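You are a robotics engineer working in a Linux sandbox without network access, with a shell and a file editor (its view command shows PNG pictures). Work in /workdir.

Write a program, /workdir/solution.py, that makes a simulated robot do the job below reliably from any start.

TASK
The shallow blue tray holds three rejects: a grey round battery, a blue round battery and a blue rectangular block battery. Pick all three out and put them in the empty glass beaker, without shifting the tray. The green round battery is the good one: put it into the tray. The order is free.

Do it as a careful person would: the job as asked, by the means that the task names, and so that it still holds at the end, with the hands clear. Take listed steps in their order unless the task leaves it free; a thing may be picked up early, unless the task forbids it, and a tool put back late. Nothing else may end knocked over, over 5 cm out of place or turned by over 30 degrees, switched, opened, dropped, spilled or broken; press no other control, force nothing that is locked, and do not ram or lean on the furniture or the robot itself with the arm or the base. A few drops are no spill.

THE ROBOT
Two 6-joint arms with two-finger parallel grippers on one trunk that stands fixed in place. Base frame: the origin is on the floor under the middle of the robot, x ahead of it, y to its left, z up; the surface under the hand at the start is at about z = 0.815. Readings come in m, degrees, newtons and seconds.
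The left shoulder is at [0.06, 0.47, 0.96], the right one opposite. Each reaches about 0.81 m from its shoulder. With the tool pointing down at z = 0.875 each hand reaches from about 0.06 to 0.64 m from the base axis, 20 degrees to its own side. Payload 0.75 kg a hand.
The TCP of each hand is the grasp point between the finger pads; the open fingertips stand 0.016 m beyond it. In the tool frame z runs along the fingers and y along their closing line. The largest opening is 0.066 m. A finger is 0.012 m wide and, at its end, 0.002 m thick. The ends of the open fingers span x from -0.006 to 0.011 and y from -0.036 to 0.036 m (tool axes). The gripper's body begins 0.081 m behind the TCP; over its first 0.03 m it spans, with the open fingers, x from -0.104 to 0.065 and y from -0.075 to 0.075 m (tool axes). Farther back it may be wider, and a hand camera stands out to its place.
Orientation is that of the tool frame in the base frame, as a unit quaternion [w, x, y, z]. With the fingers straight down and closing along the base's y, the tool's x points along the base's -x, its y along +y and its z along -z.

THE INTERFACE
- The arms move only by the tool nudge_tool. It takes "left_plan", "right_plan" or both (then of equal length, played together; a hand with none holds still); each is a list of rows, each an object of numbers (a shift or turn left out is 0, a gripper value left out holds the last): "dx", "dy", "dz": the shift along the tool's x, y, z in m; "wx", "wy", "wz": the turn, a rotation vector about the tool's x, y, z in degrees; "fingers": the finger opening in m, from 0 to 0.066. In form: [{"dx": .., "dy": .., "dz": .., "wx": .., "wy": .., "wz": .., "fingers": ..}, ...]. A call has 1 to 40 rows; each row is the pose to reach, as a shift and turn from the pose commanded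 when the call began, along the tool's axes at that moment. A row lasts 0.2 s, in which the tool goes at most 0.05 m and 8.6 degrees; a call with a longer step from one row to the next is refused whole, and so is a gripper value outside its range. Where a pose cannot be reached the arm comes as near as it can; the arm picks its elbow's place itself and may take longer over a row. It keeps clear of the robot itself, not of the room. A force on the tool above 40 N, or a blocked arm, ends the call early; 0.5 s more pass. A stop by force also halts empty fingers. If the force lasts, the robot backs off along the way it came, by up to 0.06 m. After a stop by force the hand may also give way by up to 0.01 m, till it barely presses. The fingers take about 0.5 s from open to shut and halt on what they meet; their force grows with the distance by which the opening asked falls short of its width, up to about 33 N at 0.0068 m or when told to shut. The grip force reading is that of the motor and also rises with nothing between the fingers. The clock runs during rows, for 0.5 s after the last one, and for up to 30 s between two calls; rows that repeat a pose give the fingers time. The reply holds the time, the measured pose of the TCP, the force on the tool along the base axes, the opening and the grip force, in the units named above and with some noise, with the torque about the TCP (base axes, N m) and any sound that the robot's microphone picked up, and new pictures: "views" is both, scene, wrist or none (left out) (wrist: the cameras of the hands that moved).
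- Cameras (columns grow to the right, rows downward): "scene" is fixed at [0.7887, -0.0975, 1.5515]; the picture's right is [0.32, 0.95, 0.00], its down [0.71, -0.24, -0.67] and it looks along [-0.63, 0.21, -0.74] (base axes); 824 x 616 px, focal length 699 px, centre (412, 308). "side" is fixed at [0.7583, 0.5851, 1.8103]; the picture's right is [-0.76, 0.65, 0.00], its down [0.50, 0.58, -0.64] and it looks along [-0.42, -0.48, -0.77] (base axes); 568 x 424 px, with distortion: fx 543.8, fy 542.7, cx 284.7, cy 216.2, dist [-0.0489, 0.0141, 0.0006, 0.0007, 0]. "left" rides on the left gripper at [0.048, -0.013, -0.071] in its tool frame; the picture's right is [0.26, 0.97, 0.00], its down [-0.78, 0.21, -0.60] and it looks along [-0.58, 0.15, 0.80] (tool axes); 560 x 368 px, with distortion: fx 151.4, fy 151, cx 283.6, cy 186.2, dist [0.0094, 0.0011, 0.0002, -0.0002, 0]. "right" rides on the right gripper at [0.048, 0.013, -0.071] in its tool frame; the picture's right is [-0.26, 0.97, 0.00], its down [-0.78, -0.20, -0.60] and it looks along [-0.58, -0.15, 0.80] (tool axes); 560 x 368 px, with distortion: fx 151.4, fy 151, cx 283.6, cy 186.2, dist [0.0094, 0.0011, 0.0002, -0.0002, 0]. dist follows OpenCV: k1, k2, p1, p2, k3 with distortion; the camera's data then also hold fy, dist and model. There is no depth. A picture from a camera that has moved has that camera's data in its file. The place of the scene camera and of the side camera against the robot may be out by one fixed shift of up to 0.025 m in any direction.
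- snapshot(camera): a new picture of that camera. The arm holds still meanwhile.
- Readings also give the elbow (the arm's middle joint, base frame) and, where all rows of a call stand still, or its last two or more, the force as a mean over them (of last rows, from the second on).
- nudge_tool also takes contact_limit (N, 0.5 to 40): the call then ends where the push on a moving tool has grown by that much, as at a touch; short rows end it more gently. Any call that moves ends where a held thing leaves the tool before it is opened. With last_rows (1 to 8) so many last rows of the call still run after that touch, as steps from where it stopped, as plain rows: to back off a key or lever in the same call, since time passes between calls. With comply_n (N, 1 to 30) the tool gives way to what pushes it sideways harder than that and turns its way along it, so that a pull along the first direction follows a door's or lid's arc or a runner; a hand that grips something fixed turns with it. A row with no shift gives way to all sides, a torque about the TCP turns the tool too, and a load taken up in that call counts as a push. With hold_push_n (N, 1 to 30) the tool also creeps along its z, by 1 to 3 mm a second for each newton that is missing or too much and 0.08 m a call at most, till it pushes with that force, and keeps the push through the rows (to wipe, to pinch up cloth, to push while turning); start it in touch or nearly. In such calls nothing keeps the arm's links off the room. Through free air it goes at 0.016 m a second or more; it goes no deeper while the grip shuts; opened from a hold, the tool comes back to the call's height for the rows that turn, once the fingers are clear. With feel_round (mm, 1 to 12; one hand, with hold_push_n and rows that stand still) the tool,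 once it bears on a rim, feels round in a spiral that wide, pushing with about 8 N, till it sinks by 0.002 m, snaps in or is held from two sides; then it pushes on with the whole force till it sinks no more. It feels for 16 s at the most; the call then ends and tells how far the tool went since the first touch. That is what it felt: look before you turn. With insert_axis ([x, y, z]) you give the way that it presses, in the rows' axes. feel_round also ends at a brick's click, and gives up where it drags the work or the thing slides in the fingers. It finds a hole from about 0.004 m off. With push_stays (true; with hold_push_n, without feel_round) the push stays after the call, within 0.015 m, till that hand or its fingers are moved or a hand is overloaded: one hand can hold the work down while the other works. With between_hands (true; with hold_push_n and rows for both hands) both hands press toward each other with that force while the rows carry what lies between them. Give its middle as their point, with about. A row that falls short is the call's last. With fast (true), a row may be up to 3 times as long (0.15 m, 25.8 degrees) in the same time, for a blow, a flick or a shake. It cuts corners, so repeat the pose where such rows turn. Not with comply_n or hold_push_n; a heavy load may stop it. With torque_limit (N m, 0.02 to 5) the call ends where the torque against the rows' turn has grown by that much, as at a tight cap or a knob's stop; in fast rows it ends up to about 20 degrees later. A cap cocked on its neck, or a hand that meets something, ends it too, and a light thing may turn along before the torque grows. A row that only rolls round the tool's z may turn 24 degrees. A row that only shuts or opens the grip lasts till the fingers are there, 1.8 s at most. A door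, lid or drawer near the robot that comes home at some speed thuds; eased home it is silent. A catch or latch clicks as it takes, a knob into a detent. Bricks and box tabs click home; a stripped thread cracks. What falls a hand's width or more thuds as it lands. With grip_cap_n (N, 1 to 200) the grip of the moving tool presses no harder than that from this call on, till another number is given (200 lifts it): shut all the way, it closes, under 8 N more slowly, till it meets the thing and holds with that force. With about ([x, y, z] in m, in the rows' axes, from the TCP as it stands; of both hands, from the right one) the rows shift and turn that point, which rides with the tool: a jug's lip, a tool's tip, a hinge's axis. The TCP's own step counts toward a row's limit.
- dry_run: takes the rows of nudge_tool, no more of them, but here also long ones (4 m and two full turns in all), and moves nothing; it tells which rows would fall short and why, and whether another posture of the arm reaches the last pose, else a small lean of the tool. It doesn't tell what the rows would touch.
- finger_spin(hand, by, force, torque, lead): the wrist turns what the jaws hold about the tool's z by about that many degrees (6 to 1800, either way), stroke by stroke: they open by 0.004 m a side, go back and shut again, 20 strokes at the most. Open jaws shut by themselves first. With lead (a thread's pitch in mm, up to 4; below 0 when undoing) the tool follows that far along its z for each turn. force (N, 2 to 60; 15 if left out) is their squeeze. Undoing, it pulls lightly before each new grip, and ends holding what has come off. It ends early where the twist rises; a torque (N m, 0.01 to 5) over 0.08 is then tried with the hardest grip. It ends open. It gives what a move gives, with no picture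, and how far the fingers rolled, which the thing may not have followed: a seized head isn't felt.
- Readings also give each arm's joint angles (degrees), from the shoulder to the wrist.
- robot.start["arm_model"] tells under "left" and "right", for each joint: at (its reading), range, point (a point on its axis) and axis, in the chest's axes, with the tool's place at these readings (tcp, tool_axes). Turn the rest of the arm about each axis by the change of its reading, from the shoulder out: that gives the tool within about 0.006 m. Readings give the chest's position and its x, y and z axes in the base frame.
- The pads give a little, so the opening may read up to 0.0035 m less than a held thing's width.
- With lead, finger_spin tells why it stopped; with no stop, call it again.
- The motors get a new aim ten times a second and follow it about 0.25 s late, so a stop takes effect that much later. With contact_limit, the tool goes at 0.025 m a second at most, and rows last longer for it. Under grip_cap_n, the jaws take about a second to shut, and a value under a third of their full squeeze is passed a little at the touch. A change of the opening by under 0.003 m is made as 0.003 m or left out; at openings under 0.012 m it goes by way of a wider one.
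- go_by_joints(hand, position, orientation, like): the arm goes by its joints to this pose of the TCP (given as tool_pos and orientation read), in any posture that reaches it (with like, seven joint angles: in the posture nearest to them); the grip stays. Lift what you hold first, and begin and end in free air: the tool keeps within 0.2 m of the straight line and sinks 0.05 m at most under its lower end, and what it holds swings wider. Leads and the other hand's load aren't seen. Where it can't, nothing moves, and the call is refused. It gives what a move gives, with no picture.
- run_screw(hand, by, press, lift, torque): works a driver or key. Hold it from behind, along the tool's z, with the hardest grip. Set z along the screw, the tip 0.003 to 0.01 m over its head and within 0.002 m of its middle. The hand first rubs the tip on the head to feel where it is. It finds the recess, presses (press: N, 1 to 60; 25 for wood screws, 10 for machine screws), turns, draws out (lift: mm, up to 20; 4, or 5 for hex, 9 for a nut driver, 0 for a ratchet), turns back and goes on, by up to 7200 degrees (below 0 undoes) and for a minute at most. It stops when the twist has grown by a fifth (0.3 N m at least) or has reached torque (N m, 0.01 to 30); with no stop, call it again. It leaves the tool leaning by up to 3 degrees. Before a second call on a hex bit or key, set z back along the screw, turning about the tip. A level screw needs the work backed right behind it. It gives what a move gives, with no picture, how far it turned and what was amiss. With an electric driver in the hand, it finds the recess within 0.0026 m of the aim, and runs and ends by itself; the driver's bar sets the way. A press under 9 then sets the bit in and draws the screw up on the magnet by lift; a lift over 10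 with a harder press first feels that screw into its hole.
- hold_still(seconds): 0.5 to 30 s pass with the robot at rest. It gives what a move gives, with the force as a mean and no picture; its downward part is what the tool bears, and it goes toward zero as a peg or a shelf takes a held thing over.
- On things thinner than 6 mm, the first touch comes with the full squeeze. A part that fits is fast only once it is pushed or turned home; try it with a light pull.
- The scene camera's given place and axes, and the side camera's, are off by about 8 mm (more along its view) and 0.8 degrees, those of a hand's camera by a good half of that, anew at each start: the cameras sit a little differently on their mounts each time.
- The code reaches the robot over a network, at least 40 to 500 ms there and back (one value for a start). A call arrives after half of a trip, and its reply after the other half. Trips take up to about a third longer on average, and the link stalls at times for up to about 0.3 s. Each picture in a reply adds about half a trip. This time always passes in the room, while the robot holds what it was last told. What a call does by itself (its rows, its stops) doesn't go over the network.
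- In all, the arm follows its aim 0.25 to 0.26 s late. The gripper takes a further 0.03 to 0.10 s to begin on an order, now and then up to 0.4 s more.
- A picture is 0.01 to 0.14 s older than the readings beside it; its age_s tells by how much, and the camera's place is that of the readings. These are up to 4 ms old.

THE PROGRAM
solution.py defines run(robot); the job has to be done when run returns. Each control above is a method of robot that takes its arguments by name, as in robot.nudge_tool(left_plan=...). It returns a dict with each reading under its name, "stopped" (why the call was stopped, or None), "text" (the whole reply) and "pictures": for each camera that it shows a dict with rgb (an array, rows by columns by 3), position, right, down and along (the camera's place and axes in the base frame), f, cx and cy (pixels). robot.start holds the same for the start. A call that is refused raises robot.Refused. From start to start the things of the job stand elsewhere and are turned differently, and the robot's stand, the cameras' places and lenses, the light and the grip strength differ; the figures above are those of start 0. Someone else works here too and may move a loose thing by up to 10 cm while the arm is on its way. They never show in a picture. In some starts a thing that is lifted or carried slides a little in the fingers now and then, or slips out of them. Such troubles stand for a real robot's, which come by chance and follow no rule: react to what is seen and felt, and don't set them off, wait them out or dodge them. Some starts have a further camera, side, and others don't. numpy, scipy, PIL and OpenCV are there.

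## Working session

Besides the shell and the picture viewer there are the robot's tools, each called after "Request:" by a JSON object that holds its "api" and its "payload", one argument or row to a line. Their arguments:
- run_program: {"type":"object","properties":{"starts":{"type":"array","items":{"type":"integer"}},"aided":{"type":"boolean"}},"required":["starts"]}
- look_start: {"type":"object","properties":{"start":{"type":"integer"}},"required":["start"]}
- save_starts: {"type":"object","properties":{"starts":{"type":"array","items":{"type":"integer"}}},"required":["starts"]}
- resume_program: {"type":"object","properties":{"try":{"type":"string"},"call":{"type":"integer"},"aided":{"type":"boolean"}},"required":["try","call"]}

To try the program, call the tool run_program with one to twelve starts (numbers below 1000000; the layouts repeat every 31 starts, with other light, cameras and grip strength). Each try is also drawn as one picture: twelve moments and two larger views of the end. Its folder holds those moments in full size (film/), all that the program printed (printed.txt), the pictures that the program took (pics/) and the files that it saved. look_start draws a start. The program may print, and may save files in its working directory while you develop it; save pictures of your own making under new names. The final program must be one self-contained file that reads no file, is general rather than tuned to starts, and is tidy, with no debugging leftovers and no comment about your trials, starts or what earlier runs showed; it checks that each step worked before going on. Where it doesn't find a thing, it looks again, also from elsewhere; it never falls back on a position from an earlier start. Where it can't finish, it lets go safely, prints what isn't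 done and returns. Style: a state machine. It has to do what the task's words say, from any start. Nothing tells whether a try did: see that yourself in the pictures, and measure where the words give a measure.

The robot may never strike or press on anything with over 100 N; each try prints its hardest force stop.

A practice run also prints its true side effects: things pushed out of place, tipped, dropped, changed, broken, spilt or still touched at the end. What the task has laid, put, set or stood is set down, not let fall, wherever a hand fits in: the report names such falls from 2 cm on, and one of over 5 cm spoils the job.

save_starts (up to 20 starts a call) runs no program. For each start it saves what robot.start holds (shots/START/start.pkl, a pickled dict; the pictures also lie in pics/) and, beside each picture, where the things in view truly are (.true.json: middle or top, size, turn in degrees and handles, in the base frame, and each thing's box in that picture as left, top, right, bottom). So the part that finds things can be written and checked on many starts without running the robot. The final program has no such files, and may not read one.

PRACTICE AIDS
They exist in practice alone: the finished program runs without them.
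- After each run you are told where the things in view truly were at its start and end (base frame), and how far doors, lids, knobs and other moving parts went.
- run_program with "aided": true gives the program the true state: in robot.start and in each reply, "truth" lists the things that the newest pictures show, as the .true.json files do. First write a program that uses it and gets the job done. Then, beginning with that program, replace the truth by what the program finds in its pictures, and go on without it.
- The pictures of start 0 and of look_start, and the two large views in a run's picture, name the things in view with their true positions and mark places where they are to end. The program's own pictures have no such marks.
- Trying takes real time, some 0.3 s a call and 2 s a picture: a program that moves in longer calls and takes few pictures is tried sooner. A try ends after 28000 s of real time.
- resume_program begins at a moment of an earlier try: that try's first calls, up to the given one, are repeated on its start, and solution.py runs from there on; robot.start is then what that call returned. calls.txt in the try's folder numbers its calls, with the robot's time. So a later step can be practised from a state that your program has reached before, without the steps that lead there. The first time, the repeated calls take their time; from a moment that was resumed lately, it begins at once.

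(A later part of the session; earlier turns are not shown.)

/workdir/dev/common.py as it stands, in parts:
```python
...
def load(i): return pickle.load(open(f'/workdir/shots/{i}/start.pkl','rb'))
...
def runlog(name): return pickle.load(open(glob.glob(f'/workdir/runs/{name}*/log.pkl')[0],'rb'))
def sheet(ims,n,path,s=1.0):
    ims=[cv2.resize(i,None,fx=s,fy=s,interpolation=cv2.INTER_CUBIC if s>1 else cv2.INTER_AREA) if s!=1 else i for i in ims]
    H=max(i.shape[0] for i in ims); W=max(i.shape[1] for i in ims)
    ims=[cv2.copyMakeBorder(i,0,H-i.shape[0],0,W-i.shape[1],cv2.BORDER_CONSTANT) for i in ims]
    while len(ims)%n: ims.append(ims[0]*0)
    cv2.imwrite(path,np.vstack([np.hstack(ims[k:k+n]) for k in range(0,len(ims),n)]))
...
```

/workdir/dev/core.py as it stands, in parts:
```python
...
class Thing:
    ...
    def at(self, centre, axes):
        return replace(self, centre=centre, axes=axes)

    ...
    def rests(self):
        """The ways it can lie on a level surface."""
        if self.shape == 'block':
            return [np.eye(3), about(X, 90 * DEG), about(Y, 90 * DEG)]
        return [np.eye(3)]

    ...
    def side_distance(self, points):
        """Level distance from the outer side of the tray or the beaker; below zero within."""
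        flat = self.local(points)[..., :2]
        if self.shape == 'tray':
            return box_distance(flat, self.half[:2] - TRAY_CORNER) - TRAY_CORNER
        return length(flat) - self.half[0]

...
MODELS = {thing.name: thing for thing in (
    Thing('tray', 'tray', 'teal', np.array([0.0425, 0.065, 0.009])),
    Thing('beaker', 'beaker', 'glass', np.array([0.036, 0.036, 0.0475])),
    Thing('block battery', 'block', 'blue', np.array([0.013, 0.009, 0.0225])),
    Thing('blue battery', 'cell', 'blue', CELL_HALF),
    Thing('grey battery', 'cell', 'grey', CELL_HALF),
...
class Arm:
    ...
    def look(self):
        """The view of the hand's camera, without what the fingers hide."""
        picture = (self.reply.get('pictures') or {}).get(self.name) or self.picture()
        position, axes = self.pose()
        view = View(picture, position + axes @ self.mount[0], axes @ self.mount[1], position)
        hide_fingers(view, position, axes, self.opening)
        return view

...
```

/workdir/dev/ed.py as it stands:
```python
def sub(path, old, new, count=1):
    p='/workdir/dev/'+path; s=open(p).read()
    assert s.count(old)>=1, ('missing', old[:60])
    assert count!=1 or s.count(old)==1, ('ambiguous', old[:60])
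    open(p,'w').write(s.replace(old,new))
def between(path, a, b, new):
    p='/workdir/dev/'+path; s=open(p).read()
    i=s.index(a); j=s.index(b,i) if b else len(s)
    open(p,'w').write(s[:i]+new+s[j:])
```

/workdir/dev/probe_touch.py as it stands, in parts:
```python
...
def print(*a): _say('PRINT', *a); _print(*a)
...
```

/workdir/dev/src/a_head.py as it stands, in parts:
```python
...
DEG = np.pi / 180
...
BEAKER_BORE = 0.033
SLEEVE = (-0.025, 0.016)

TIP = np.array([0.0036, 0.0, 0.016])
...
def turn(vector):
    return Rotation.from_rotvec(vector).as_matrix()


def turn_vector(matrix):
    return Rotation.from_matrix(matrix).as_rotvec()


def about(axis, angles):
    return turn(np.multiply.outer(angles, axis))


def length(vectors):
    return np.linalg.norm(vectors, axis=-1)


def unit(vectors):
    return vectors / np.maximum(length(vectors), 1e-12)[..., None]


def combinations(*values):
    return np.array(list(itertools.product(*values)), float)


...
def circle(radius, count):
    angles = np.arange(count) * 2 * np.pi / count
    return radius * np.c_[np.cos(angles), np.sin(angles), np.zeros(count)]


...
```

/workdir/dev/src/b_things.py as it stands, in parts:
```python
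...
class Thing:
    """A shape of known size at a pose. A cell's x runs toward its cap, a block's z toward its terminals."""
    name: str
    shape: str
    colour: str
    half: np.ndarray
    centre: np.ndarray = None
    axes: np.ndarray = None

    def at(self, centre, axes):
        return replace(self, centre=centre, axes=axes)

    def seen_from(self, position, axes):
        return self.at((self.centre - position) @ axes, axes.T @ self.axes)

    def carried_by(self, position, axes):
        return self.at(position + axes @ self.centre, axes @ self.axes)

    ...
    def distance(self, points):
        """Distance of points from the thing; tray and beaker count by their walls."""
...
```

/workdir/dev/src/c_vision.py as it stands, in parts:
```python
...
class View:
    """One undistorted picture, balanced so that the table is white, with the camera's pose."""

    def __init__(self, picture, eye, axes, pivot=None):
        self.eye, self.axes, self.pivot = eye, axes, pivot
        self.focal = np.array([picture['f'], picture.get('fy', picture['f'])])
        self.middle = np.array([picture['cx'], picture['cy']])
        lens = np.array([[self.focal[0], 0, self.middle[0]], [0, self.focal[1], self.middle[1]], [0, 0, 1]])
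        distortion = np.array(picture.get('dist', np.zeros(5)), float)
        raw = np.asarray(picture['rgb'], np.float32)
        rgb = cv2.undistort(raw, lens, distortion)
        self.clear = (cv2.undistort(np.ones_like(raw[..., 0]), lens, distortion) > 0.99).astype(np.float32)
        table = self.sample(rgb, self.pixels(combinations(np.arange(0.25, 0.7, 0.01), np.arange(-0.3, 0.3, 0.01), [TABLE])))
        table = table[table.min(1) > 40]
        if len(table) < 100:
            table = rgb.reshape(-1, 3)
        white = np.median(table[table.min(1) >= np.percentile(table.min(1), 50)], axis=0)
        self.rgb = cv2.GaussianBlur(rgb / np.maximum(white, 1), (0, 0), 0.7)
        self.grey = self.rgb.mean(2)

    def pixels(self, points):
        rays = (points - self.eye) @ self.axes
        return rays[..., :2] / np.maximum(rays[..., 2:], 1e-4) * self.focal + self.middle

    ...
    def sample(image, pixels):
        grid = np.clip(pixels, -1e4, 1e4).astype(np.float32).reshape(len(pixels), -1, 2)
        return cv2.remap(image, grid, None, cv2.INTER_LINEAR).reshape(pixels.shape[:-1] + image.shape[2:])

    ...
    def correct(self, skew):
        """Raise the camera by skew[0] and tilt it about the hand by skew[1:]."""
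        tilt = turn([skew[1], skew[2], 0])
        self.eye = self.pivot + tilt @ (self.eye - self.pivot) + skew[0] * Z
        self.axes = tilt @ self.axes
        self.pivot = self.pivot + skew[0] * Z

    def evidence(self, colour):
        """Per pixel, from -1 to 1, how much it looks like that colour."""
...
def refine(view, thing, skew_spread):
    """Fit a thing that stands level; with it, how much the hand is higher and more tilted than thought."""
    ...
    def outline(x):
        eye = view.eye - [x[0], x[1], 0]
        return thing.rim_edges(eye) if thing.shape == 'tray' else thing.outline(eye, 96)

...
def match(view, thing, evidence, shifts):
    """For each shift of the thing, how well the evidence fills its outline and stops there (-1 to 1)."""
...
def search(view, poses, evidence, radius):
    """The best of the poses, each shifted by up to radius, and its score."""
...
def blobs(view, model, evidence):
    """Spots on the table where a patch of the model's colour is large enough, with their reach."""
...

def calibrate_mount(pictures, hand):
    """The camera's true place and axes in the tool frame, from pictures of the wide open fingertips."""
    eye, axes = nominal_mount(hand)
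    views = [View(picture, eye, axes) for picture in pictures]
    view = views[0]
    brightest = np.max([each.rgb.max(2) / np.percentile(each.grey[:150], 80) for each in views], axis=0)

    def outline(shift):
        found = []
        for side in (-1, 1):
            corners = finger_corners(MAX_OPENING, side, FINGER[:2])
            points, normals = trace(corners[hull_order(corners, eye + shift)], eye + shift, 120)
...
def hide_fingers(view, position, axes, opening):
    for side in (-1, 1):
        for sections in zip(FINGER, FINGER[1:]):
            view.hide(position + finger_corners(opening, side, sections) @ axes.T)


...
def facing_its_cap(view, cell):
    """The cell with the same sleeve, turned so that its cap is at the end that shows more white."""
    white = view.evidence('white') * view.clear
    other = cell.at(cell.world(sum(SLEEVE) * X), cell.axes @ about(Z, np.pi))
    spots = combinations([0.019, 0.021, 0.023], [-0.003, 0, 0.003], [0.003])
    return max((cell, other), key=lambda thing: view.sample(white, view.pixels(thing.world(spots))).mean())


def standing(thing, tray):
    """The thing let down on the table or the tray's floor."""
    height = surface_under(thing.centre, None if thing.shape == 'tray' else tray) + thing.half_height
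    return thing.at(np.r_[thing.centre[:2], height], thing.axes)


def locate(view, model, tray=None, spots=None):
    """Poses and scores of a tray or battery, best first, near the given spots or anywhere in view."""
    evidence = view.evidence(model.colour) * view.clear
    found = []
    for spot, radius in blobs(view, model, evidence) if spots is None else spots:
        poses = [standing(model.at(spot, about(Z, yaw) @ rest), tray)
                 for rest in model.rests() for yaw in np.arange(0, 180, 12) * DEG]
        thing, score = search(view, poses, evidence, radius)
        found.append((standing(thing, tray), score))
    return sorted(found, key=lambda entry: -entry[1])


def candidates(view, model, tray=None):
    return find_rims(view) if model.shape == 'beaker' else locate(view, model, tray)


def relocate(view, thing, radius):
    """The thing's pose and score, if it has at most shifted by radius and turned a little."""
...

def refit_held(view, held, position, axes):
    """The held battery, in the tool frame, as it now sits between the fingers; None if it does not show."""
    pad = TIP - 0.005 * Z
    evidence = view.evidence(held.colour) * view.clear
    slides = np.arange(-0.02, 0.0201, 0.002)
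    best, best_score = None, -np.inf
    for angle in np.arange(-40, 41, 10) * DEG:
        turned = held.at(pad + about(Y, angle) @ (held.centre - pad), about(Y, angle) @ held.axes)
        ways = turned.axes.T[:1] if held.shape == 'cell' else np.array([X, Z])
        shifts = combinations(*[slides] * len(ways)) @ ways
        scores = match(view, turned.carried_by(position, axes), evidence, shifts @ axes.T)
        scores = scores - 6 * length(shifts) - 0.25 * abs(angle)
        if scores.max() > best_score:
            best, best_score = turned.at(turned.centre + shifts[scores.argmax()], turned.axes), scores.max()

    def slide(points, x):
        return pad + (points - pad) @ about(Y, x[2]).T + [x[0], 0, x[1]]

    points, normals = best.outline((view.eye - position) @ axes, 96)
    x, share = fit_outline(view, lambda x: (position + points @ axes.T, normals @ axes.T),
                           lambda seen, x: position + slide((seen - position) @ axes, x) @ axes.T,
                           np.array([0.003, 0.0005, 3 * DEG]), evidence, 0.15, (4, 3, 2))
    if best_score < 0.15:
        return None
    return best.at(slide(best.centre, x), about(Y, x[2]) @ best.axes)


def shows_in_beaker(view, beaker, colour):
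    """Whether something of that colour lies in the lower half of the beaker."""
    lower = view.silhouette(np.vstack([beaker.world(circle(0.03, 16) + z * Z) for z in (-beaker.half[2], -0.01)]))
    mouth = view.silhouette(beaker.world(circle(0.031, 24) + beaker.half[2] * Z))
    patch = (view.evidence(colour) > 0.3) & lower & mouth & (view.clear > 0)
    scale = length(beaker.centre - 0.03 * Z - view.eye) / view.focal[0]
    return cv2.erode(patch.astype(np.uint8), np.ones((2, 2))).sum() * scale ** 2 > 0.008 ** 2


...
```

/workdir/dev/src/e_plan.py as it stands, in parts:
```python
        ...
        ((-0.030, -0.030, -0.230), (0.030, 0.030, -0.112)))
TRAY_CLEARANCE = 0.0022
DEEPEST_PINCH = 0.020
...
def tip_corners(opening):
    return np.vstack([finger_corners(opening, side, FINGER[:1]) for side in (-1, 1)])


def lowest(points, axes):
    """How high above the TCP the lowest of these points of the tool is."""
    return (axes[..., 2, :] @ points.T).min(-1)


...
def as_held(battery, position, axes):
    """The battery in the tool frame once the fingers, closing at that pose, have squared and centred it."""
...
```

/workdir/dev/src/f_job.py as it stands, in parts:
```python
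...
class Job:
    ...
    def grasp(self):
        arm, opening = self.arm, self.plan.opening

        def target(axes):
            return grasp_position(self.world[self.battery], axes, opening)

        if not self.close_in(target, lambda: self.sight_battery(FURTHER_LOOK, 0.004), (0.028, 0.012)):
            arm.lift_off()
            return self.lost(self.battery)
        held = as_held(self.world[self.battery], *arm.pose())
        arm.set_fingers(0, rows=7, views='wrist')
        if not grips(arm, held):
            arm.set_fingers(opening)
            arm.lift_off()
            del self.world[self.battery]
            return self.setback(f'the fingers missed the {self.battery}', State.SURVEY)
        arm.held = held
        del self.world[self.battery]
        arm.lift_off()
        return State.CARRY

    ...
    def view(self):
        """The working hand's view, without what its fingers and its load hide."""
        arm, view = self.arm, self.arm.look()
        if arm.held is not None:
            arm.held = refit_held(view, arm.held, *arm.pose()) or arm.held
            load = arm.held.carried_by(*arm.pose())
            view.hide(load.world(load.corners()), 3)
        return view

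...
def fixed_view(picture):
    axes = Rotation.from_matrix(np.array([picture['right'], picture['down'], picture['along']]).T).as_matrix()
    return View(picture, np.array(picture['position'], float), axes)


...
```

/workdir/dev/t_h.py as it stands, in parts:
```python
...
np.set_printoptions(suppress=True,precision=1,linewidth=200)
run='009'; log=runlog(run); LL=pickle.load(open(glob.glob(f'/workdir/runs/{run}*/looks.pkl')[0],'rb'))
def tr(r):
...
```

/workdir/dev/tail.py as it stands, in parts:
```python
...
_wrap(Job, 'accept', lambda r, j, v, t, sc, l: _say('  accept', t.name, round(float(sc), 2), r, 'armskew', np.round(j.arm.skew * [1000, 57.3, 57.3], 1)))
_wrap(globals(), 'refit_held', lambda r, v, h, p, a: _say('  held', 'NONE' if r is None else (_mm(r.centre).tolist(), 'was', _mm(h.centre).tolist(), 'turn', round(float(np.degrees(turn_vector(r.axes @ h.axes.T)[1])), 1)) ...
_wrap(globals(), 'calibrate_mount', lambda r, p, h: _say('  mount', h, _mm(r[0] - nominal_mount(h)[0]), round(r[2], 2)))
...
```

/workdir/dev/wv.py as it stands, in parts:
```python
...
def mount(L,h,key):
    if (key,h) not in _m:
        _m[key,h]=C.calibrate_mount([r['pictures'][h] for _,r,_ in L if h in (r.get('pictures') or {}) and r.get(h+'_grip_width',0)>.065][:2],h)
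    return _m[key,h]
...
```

View /workdir/out/a.jpg

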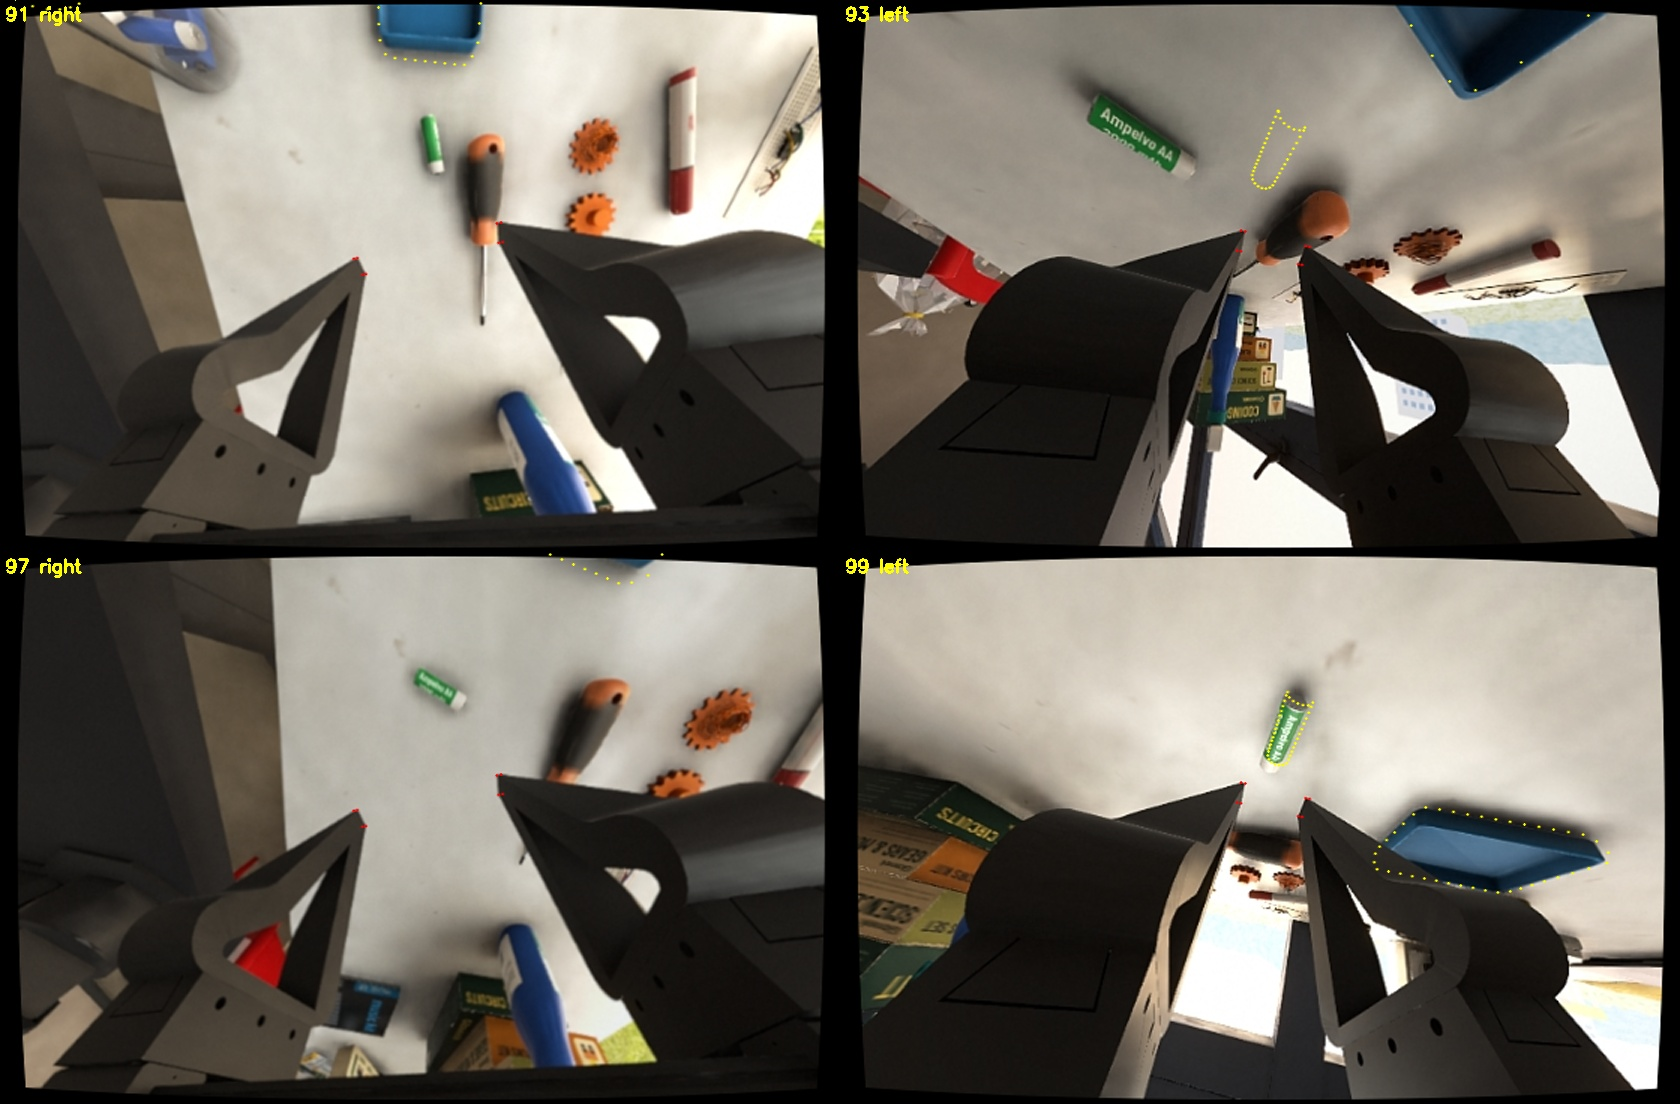

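```bash
cd /workdir/dev; cat > lib.py <<'E'
from common import *; import core as C
np.set_printoptions(suppress=True,precision=1,linewidth=200)
def looks(run): return pickle.load(open(glob.glob(f'/workdir/runs/{run}*/looks.pkl')[0],'rb'))
def tr(r):
    t=r['truth']; t=t.get('things',t) if isinstance(t,dict) else t
    return [x for x in t if 'centre' in x]
def mkview(log,L):
    idx,hand,mount,skew,(pos,ax),opening,world,held=L
    v=C.View(log[idx][1]['pictures'][hand],pos+ax@mount[0],ax@mount[1],pos); C.hide_fingers(v,pos,ax,opening); return v
def img(v,s=1): 
    im=(np.clip(v.rgb[:,:,::-1]*0.85,0,1)**0.8*255).astype(np.uint8)
    return cv2.resize(im,None,fx=s,fy=s,interpolation=cv2.INTER_CUBIC) if s!=1 else im.copy()
def crop(v,pt,r=60,s=4,things=(),im=None):
    u=v.pixels(np.array(pt)[None])[0].round().astype(int)
    M=np.array([[s,0,(r-u[0])*s],[0,s,(r-u[1])*s]],float)
    im=cv2.warpAffine(img(v) if im is None else im,M,(2*r*s,2*r*s),flags=cv2.INTER_CUBIC)
    for t,c in things:
        for p in v.pixels(t.outline(v.eye,48)[0]):
            q=M@np.r_[p,1]
            if abs(q).max()<5000: cv2.circle(im,(int(q[0]*8),int(q[1]*8)),8,c,-1,cv2.LINE_AA,3)
    return im
def ev(v,c): return cv2.cvtColor(((v.evidence(c)*v.clear+1)*127).astype(np.uint8),cv2.COLOR_GRAY2BGR)
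def label(im,t): cv2.putText(im,str(t),(4,16),0,0.55,(0,255,255),2); return im
E
cat > t_b.py <<'E'
from lib import *
ims=[]
for run in ('010_start0','010_start10','010_start23','010_start25','009'):
    log=runlog(run); L=looks(run)[0]; v=mkview(log,L)
    t,sc=C.candidates(v,C.MODELS['tray'])[0]; tray,sk,sh=C.refine(v,t,np.array([.008,.05,.05])); v.correct(sk)
    m=C.MODELS['block battery']; e=v.evidence('blue')*v.clear; res=[]
    for rest in m.rests():
        poses=[C.standing(m.at(tray.centre,C.about(C.Z,y)@rest),tray) for y in np.arange(0,180,12)*C.DEG]
        th,s=C.search(v,poses,e,0.055); f,_,share=C.refine(v,th,np.zeros(3)); res.append(f); print(run,th.centre*1000,round(s,2),round(share,2),round(float(C.match(v,f,e,np.zeros((1,3)))[0]),2))
    ims+=[label(crop(v,res[0].centre,30,6,[(res[0],(0,255,255)),(res[2],(0,0,255))]),run),crop(v,res[0].centre,30,6,im=ev(v,'blue'))]
sheet(ims,4,'../out/a.jpg')
# rectified cells
ims=[]
for run in ('010_start0','010_start10','010_start23','010_start25'):
    log=runlog(run); LL=looks(run)
    for L in LL:
        if L[7] is None and 'tray' in L[6] and L[4][0][2]<0.86 and len(ims)<16:
            v=mkview(log,L); tray=C.MODELS['tray'].at(*L[6]['tray'])
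            if abs(tray.side_distance(L[4][0]))>0.05 or tray.side_distance(L[4][0])>0: continue
            tray,sk,sh=C.refine(v,tray,np.array([.001,.003,.003])); v.correct(sk)
            T=tr(log[L[0]][1]); tt=[x for x in T if x['name']=='battery tray'][0]
            for x in T:
                if x['name'].startswith('recharge') and np.linalg.norm(np.array(x['centre'])[:2]-L[4][0][:2]+tray.centre[:2]-np.array(tt['centre'])[:2])<0.02:
                    R=tray.axes if tray.axes[0,0]>0 else tray.axes@C.about(C.Z,np.pi)
                    c=tray.centre+R@(np.array(x['centre'])-tt['centre']); c[2]=0.8255
                    f=C.unit((v.eye-c)@R*[0,1,1]); n=np.cross(C.X,f)
                    xs=np.arange(-32,32,0.1)/1000; ys=np.arange(-10,10,0.1)/1000
                    h=np.sqrt(np.maximum(0.007**2-ys**2,0))
                    P=c+(xs[None,:,None]*C.X+ys[:,None,None]*n+h[:,None,None]*f)@R.T
                    im=v.sample(img(v),v.pixels(P))
                    for k in (-25,16,25): cv2.line(im,(320+k*10,0),(320+k*10,25),(0,255,255),1)
                    for k in (-7,7): cv2.line(im,(0,100+k*10),(60,100+k*10),(0,255,255),1)
                    ims.append(label(im,f'{run} {L[0]}'))
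sheet(ims[::2],2,'../out/b.jpg')
E
python t_b.py
```

```text
010_start0 [498.5 136.4 841. ] 0.61 0.75 0.82
010_start0 [506.5 140.4 827.5] 0.64 0.52 0.61
010_start0 [478.5  98.4 831.5] 0.55 0.3 0.54
010_start10 [493.4  -7.3 841. ] 0.69 0.59 0.71
010_start10 [499.4  -1.3 827.5] 0.53 0.51 0.43
010_start10 [475.4 -45.3 831.5] 0.51 0.43 0.49
010_start23 [496.8  91.  841. ] 0.74 0.59 0.86
010_start23 [504.8  91.  827.5] 0.55 0.44 0.53
010_start23 [504.8  91.  831.5] 0.52 0.35 0.54
010_start25 [546.2 135.1 841. ] 0.69 0.89 0.87
010_start25 [554.2 139.1 827.5] 0.63 0.46 0.51
010_start25 [524.2  99.1 831.5] 0.52 0.4 0.5
009 [497.7 133.4 841. ] 0.66 0.8 0.9
009 [493.7 137.4 827.5] 0.57 0.34 0.54
009 [477.7  95.4 831.5] 0.54 0.42 0.53
```

View /workdir/out/a.jpg

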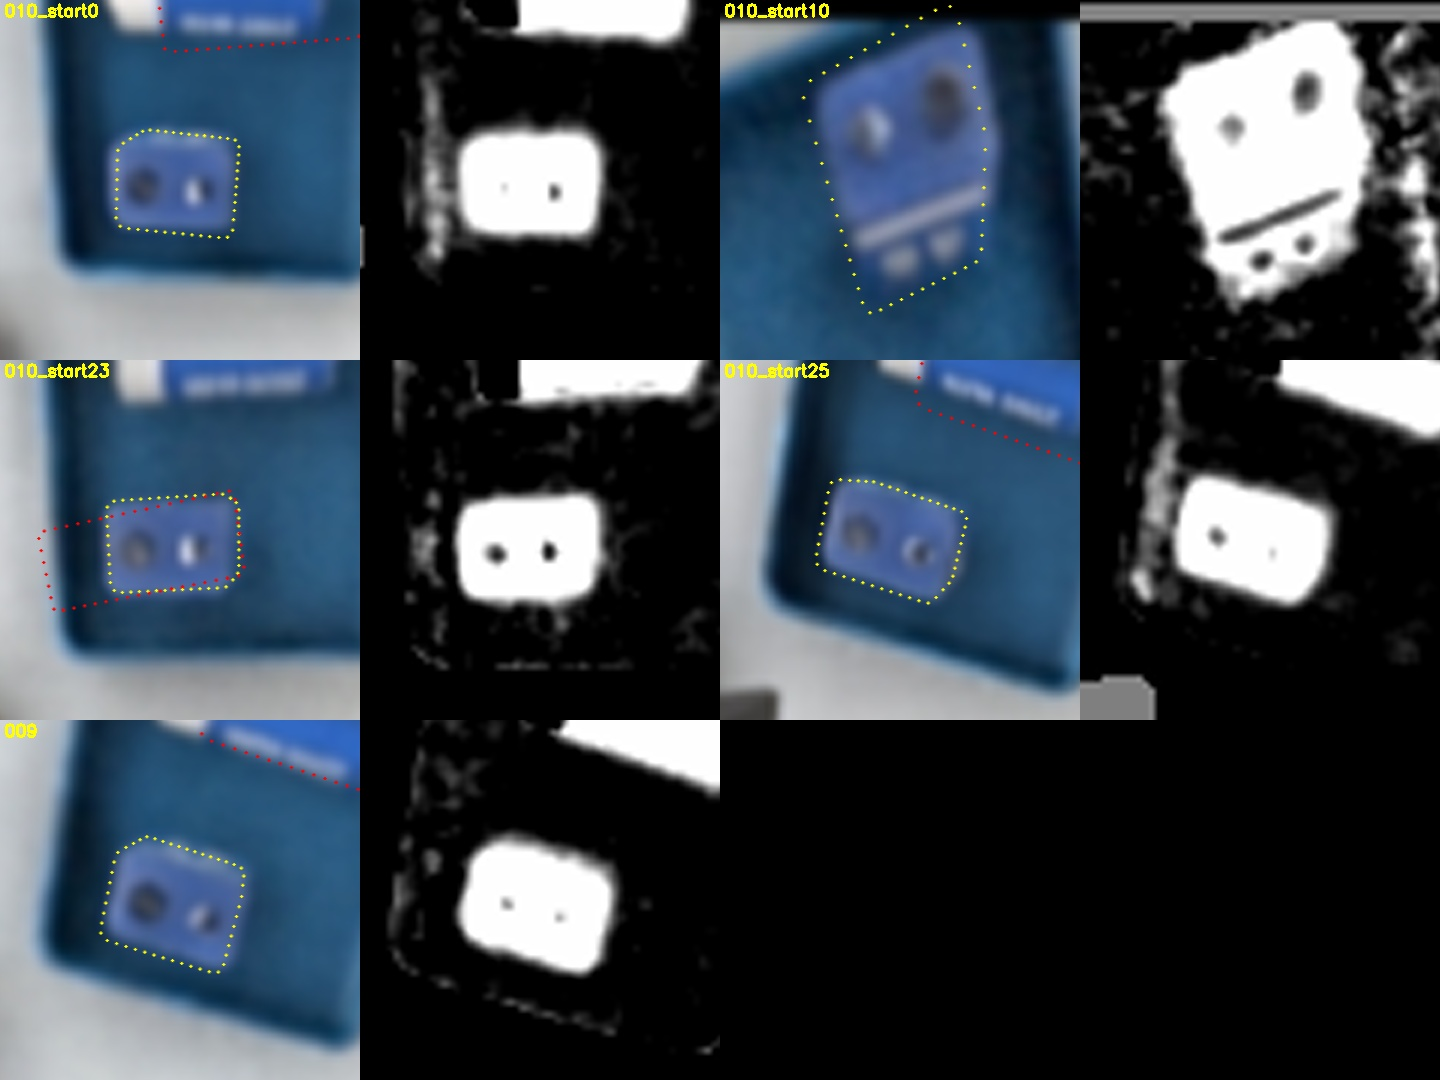

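View /workdir/out/b.jpg

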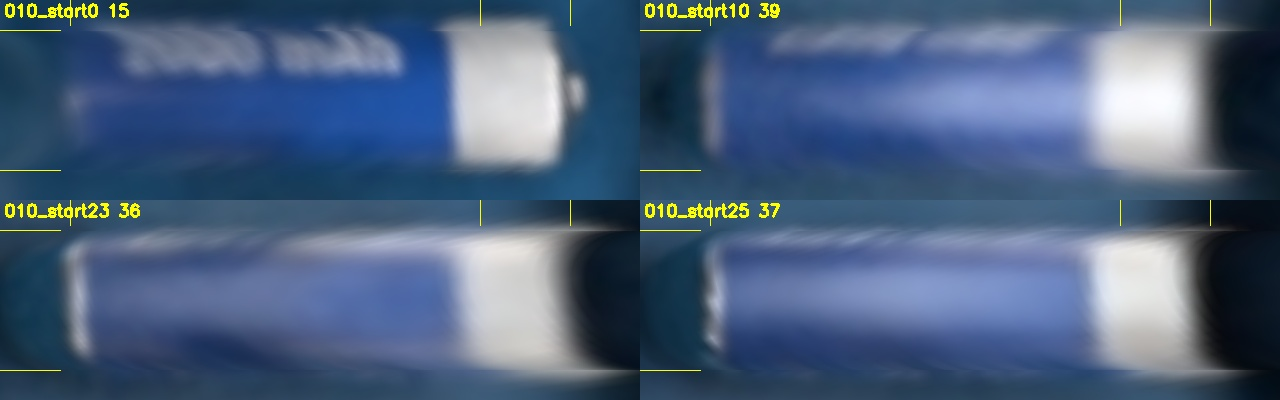

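```bash
cd /workdir/dev; python - <<'E'
from ed import *
sub('src/a_head.py','SLEEVE = (-0.025, 0.016)','SLEEVE = (-0.024, 0.0135)')
sub('src/e_plan.py','TRAY_CLEARANCE = 0.0022','TRAY_CLEARANCE = 0.0029')
sub('src/b_things.py','''    axes: np.ndarray = None
''','''    axes: np.ndarray = None
    markings: tuple = None
''')
sub('src/c_vision.py','''    def __init__(self, picture, eye, axes, pivot=None):''','''    def __init__(self, picture, eye, axes, pivot):''')
sub('src/c_vision.py','''    views = [View(picture, eye, axes) for picture in pictures]''','''    views = [View(picture, eye, axes, eye) for picture in pictures]''')
sub('src/f_job.py','''    return View(picture, np.array(picture['position'], float), axes)''','''    eye = np.array(picture['position'], float)
    return View(picture, eye, axes, eye)''')
sub('src/c_vision.py','''[0.019, 0.021, 0.023], [-0.003''','''[0.016, 0.019, 0.022], [-0.003''')
between('src/c_vision.py','def locate(','def candidates','''def locate(view, model, tray=None, spots=None):
    """Poses and scores of a tray or battery, best first, near the given spots or anywhere in view."""
    evidence = view.evidence(model.colour) * view.clear
    found = []
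    for spot, radius in blobs(view, model, evidence) if spots is None else spots:
        for rest in model.rests():
            poses = [standing(model.at(spot, about(Z, yaw) @ rest), tray) for yaw in np.arange(0, 180, 12) * DEG]
            thing, score = search(view, poses, evidence, radius)
            thing = standing(thing, tray)
            if model.shape == 'block' and score > 0.3:
                thing = refine(view, thing, np.zeros(3))[0]
                score = match(view, thing, evidence, np.zeros((1, 3)))[0]
            found.append((thing, score))
    return sorted(found, key=lambda entry: -entry[1])


''')
between('src/c_vision.py','def refit_held(','def shows_in_beaker','''def with_markings(view, held, position, axes):
    """The held battery with the colours that its near side shows now, by which it is followed in the fingers."""
    own = combinations(*[np.arange(0.0008 - half, half, 0.0016) for half in held.half])
    battery = held.carried_by(position, axes)
    points = battery.world(own)
    outer = battery.distance(points + 0.002 * unit(view.eye - points)) > 0
    pixels = view.pixels(points)
    shown = outer & (battery.distance(points) < 0) & (view.sample(view.clear, pixels) > 0.99)
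    return replace(held, markings=(own[shown], np.log(view.sample(view.rgb, pixels[shown]) + 0.08)))


def follow_held(view, held, position, axes):
    """The held battery, in the tool frame, where its markings show that it has slid or swung to."""
    own, colours = held.markings
    if len(own) < 30:
        return held
    picture, pad = np.log(view.rgb + 0.08), TIP - 0.005 * Z
    slides = np.arange(-0.016, 0.0161, 0.002)
    found = []
    for angle in np.arange(-48, 49, 8) * DEG:
        swung = held.at(pad + about(Y, angle) @ (held.centre - pad), about(Y, angle) @ held.axes)
        ways = swung.axes.T[:1] if held.shape == 'cell' else np.array([X, Z])
        shifts = combinations(*[slides] * len(ways)) @ ways
        pixels = view.pixels(position + (swung.world(own) + shifts[:, None]) @ axes.T)
        change = view.sample(picture, pixels) - colours
        change = np.abs(change - np.median(change.mean(2), axis=1)[:, None, None]).mean(2)
        unlike = np.where(view.sample(view.clear, pixels) > 0.99, np.minimum(change, 0.5), 0.25).mean(1)
        costs = unlike + 4 * length(shifts) + 0.1 * abs(angle)
        found.append((costs.min(), swung.at(swung.centre + shifts[costs.argmin()], swung.axes)))
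    return min(found, key=lambda entry: entry[0])[1]


''')
sub('src/f_job.py','arm.held = refit_held(view, arm.held, *arm.pose()) or arm.held','arm.held = follow_held(view, arm.held, *arm.pose())')
sub('src/f_job.py','''        arm.held = held
        del''','''        arm.held = with_markings(arm.look(), held, *arm.pose())
        del''')
sub('tail.py',"'refit_held'","'follow_held'")
E
python build.py
cat > t_held.py <<'E'
from lib import *
import time
rng=np.random.default_rng(0)
ims=[]
for run in sys.argv[1:]:
    log=runlog(run); LL=looks(run); last=None; cur=None
    for L in LL:
        idx,hand,mount,skew,pose,opening,world,held=L
        if held is None: last=L; cur=None; continue
        if cur is None:
            k=[i for i in range(last[0],idx) if log[i][2] and log[i][2].get('grip_cap_n') and log[i][2].get('views')][-1]
            r=log[k][1]; R=q2R(r[hand+'_orientation']); pos=np.array(r[hand+'_tool_pos'])+last[3][0]*C.Z; ax=C.turn([*last[3][1:],0])@R
            v0=mkview(log,(k,hand,mount,last[3],(pos,ax),r[hand+'_grip_width'],None,None))
            name=held[0]; th=C.MODELS[name].at(*last[6][name])
            vl=mkview(log,last)
            if 'tray' in last[6] and C.MODELS['tray'].at(*last[6]['tray']).side_distance(th.centre)<0:
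                _,sk,_=C.refine(vl,C.MODELS['tray'].at(*last[6]['tray']),np.array([.0005,.003,.003])); vl.correct(sk); th=C.refine(vl,th,np.zeros(3))[0]
            else:
                for _ in range(2):
                    th,sk,_=C.refine(vl,th,np.array([.008,0,0])); vl.correct(sk)
                    pos=pos+sk[0]*C.Z; v0.correct(sk)
                print('   green: tips above table at closing', round(1000*(pos[2]+C.lowest(C.tip_corners(0.027),ax)-C.TABLE),1))
            cur=C.with_markings(v0,C.as_held(th,pos,ax),pos,ax)
            ims.append(label(crop(v0,pos+ax@cur.centre,55,2,[(cur.carried_by(pos,ax),(255,0,255))]),f'{run[4:]} {k}'))
        v=mkview(log,L); t0=time.time(); f=C.follow_held(v,cur,*pose); dt=time.time()-t0
        ang=lambda a,b: round(float(np.degrees(C.turn_vector(a.axes@b.axes.T)[1])))
        out=[]
        for d,a in ((0.008,0),(-0.008,0),(0,24),(0.004,-24)):
            pad=C.TIP-0.005*C.Z; way=cur.axes[:,0] if cur.shape=='cell' else C.Z
            p=cur.at(pad+C.about(C.Y,a*C.DEG)@(cur.centre+d*way-pad),C.about(C.Y,a*C.DEG)@cur.axes)
            g=C.follow_held(v,p,*pose); out.append(f'{np.linalg.norm(g.centre-cur.centre)*1000:.0f}/{ang(g,cur)}')
        print(run,idx,held[0][:5],len(cur.markings[0]),cur.centre*1000,'->',(f.centre-cur.centre)*1000,ang(f,cur),'perturbed',out,round(dt,2))
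        if len(ims)%2: ims.append(label(crop(v,pose[0]+pose[1]@cur.centre,55,2,[(f.carried_by(*pose),(255,0,255))]),idx))
sheet(ims,8,'../out/a.jpg')
E
python t_held.py 010_start0 010_start10 010_start23 010_start25
```

```text
010_start0 31 blue  226 [ 6.9 -0.  12.1] -> [0. 0. 0.] 0 perturbed ['0/0', '0/0', '7/24', '0/0'] 0.01
010_start0 32 blue  226 [ 6.9 -0.  12.1] -> [0. 0. 0.] 0 perturbed ['0/0', '0/0', '7/24', '0/0'] 0.01
010_start0 60 grey  230 [ 4.2 -0.  12.9] -> [-1.6  0.   0.5] 8 perturbed ['2/8', '2/8', '2/8', '2/8'] 0.01
010_start0 61 grey  230 [ 4.2 -0.  12.9] -> [-1.6  0.   0.5] 8 perturbed ['4/8', '2/8', '2/8', '4/8'] 0.01
   green: tips above table at closing -2.4
010_start0 92 green 263 [ 5.2 -0.   9.6] -> [0. 0. 0.] 0 perturbed ['0/0', '0/0', '1/16', '1/-24'] 0.01
010_start0 93 green 263 [ 5.2 -0.   9.6] -> [0. 0. 0.] 0 perturbed ['0/0', '0/0', '0/8', '1/-24'] 0.01
010_start10 28 block 543 [ 9.5 -0.  19.2] -> [0. 0. 0.] 0 perturbed ['4/0', '0/0', '0/0', '4/0'] 0.28
010_start10 29 block 543 [ 9.5 -0.  19.2] -> [0. 0. 0.] 0 perturbed ['4/0', '0/0', '0/0', '13/-32'] 0.29
010_start10 53 blue  222 [ 2.   0.  12.7] -> [-4.   0.   0.3] 0 perturbed ['8/0', '4/0', '1/24', '5/-24'] 0.01
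010_start10 54 blue  222 [ 2.   0.  12.7] -> [-2.   0.   0.2] 0 perturbed ['8/0', '2/0', '1/24', '5/-24'] 0.01
010_start10 77 grey  225 [ 4.5  0.  11. ] -> [0. 0. 0.] 0 perturbed ['8/0', '0/0', '0/24', '4/-24'] 0.01
010_start10 78 grey  225 [ 4.5  0.  11. ] -> [-2.   0.   0.2] 0 perturbed ['8/0', '2/0', '0/24', '4/-24'] 0.01
   green: tips above table at closing 1.1
010_start10 104 green 214 [ 8.9  0.  10. ] -> [0. 0. 0.] 0 perturbed ['0/0', '0/0', '3/24', '4/-24'] 0.01
010_start10 105 green 214 [ 8.9  0.  10. ] -> [0. 0. 0.] 0 perturbed ['0/0', '0/0', '3/24', '4/-24'] 0.01
010_start23 24 block 405 [ 4.3 -0.  19.6] -> [-2.  0.  2.] 0 perturbed ['6/0', '3/0', '3/0', '6/-24'] 0.19
010_start23 25 block 405 [ 4.3 -0.  19.6] -> [-2.  0.  2.] 0 perturbed ['6/0', '3/0', '3/0', '7/-24'] 0.18
010_start23 50 blue  240 [ 6.1 -0.  14.2] -> [0. 0. 0.] 0 perturbed ['0/0', '0/0', '0/0', '5/-16'] 0.01
010_start23 51 blue  240 [ 6.1 -0.  14.2] -> [0. 0. 0.] 0 perturbed ['8/0', '0/0', '0/0', '5/-16'] 0.01
010_start23 75 grey  210 [ 4.4 -0.  14.2] -> [0. 0. 0.] 0 perturbed ['0/0', '0/0', '0/0', '0/0'] 0.01
010_start23 76 grey  210 [ 4.4 -0.  14.2] -> [0. 0. 0.] 0 perturbed ['0/0', '0/0', '0/0', '0/0'] 0.01
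   green: tips above table at closing 3.2
010_start23 103 green 201 [ 9.3 -0.  11.3] -> [0. 0. 0.] 0 perturbed ['0/0', '4/0', '0/0', '5/-24'] 0.01
010_start23 104 green 201 [ 9.3 -0.  11.3] -> [0. 0. 0.] 0 perturbed ['0/0', '2/0', '0/0', '5/-24'] 0.01
010_start25 23 block 358 [ 6.9 -0.  20.3] -> [0. 0. 0.] 0 perturbed ['3/0', '0/0', '0/0', '5/-8'] 0.16
010_start25 24 block 358 [ 6.9 -0.  20.3] -> [0. 0. 0.] 0 perturbed ['3/0', '0/0', '0/0', '5/-8'] 0.17
010_start25 51 blue  194 [ 5.5  0.  13.3] -> [0. 0. 0.] 0 perturbed ['8/0', '0/0', '1/16', '9/-24'] 0.01
010_start25 52 blue  194 [ 5.5  0.  13.3] -> [0. 0. 0.] 0 perturbed ['8/0', '0/0', '2/8', '9/-24'] 0.01
010_start25 79 grey  179 [ 3.7 -0.  14.5] -> [0. 0. 0.] 0 perturbed ['8/8', '0/0', '0/0', '5/-16'] 0.01
010_start25 80 grey  179 [ 3.7 -0.  14.5] -> [0. 0. 0.] 0 perturbed ['8/8', '0/0', '1/24', '5/-16'] 0.01
   green: tips above table at closing 0.9
010_start25 117 green 176 [ 8.1 -0.  10.4] -> [0. 0. 0.] 0 perturbed ['0/0', '0/0', '0/0', '0/0'] 0.01
010_start25 118 green 176 [ 8.1 -0.  10.4] -> [0. 0. 0.] 0 perturbed ['0/0', '0/0', '0/0', '0/0'] 0.01
```

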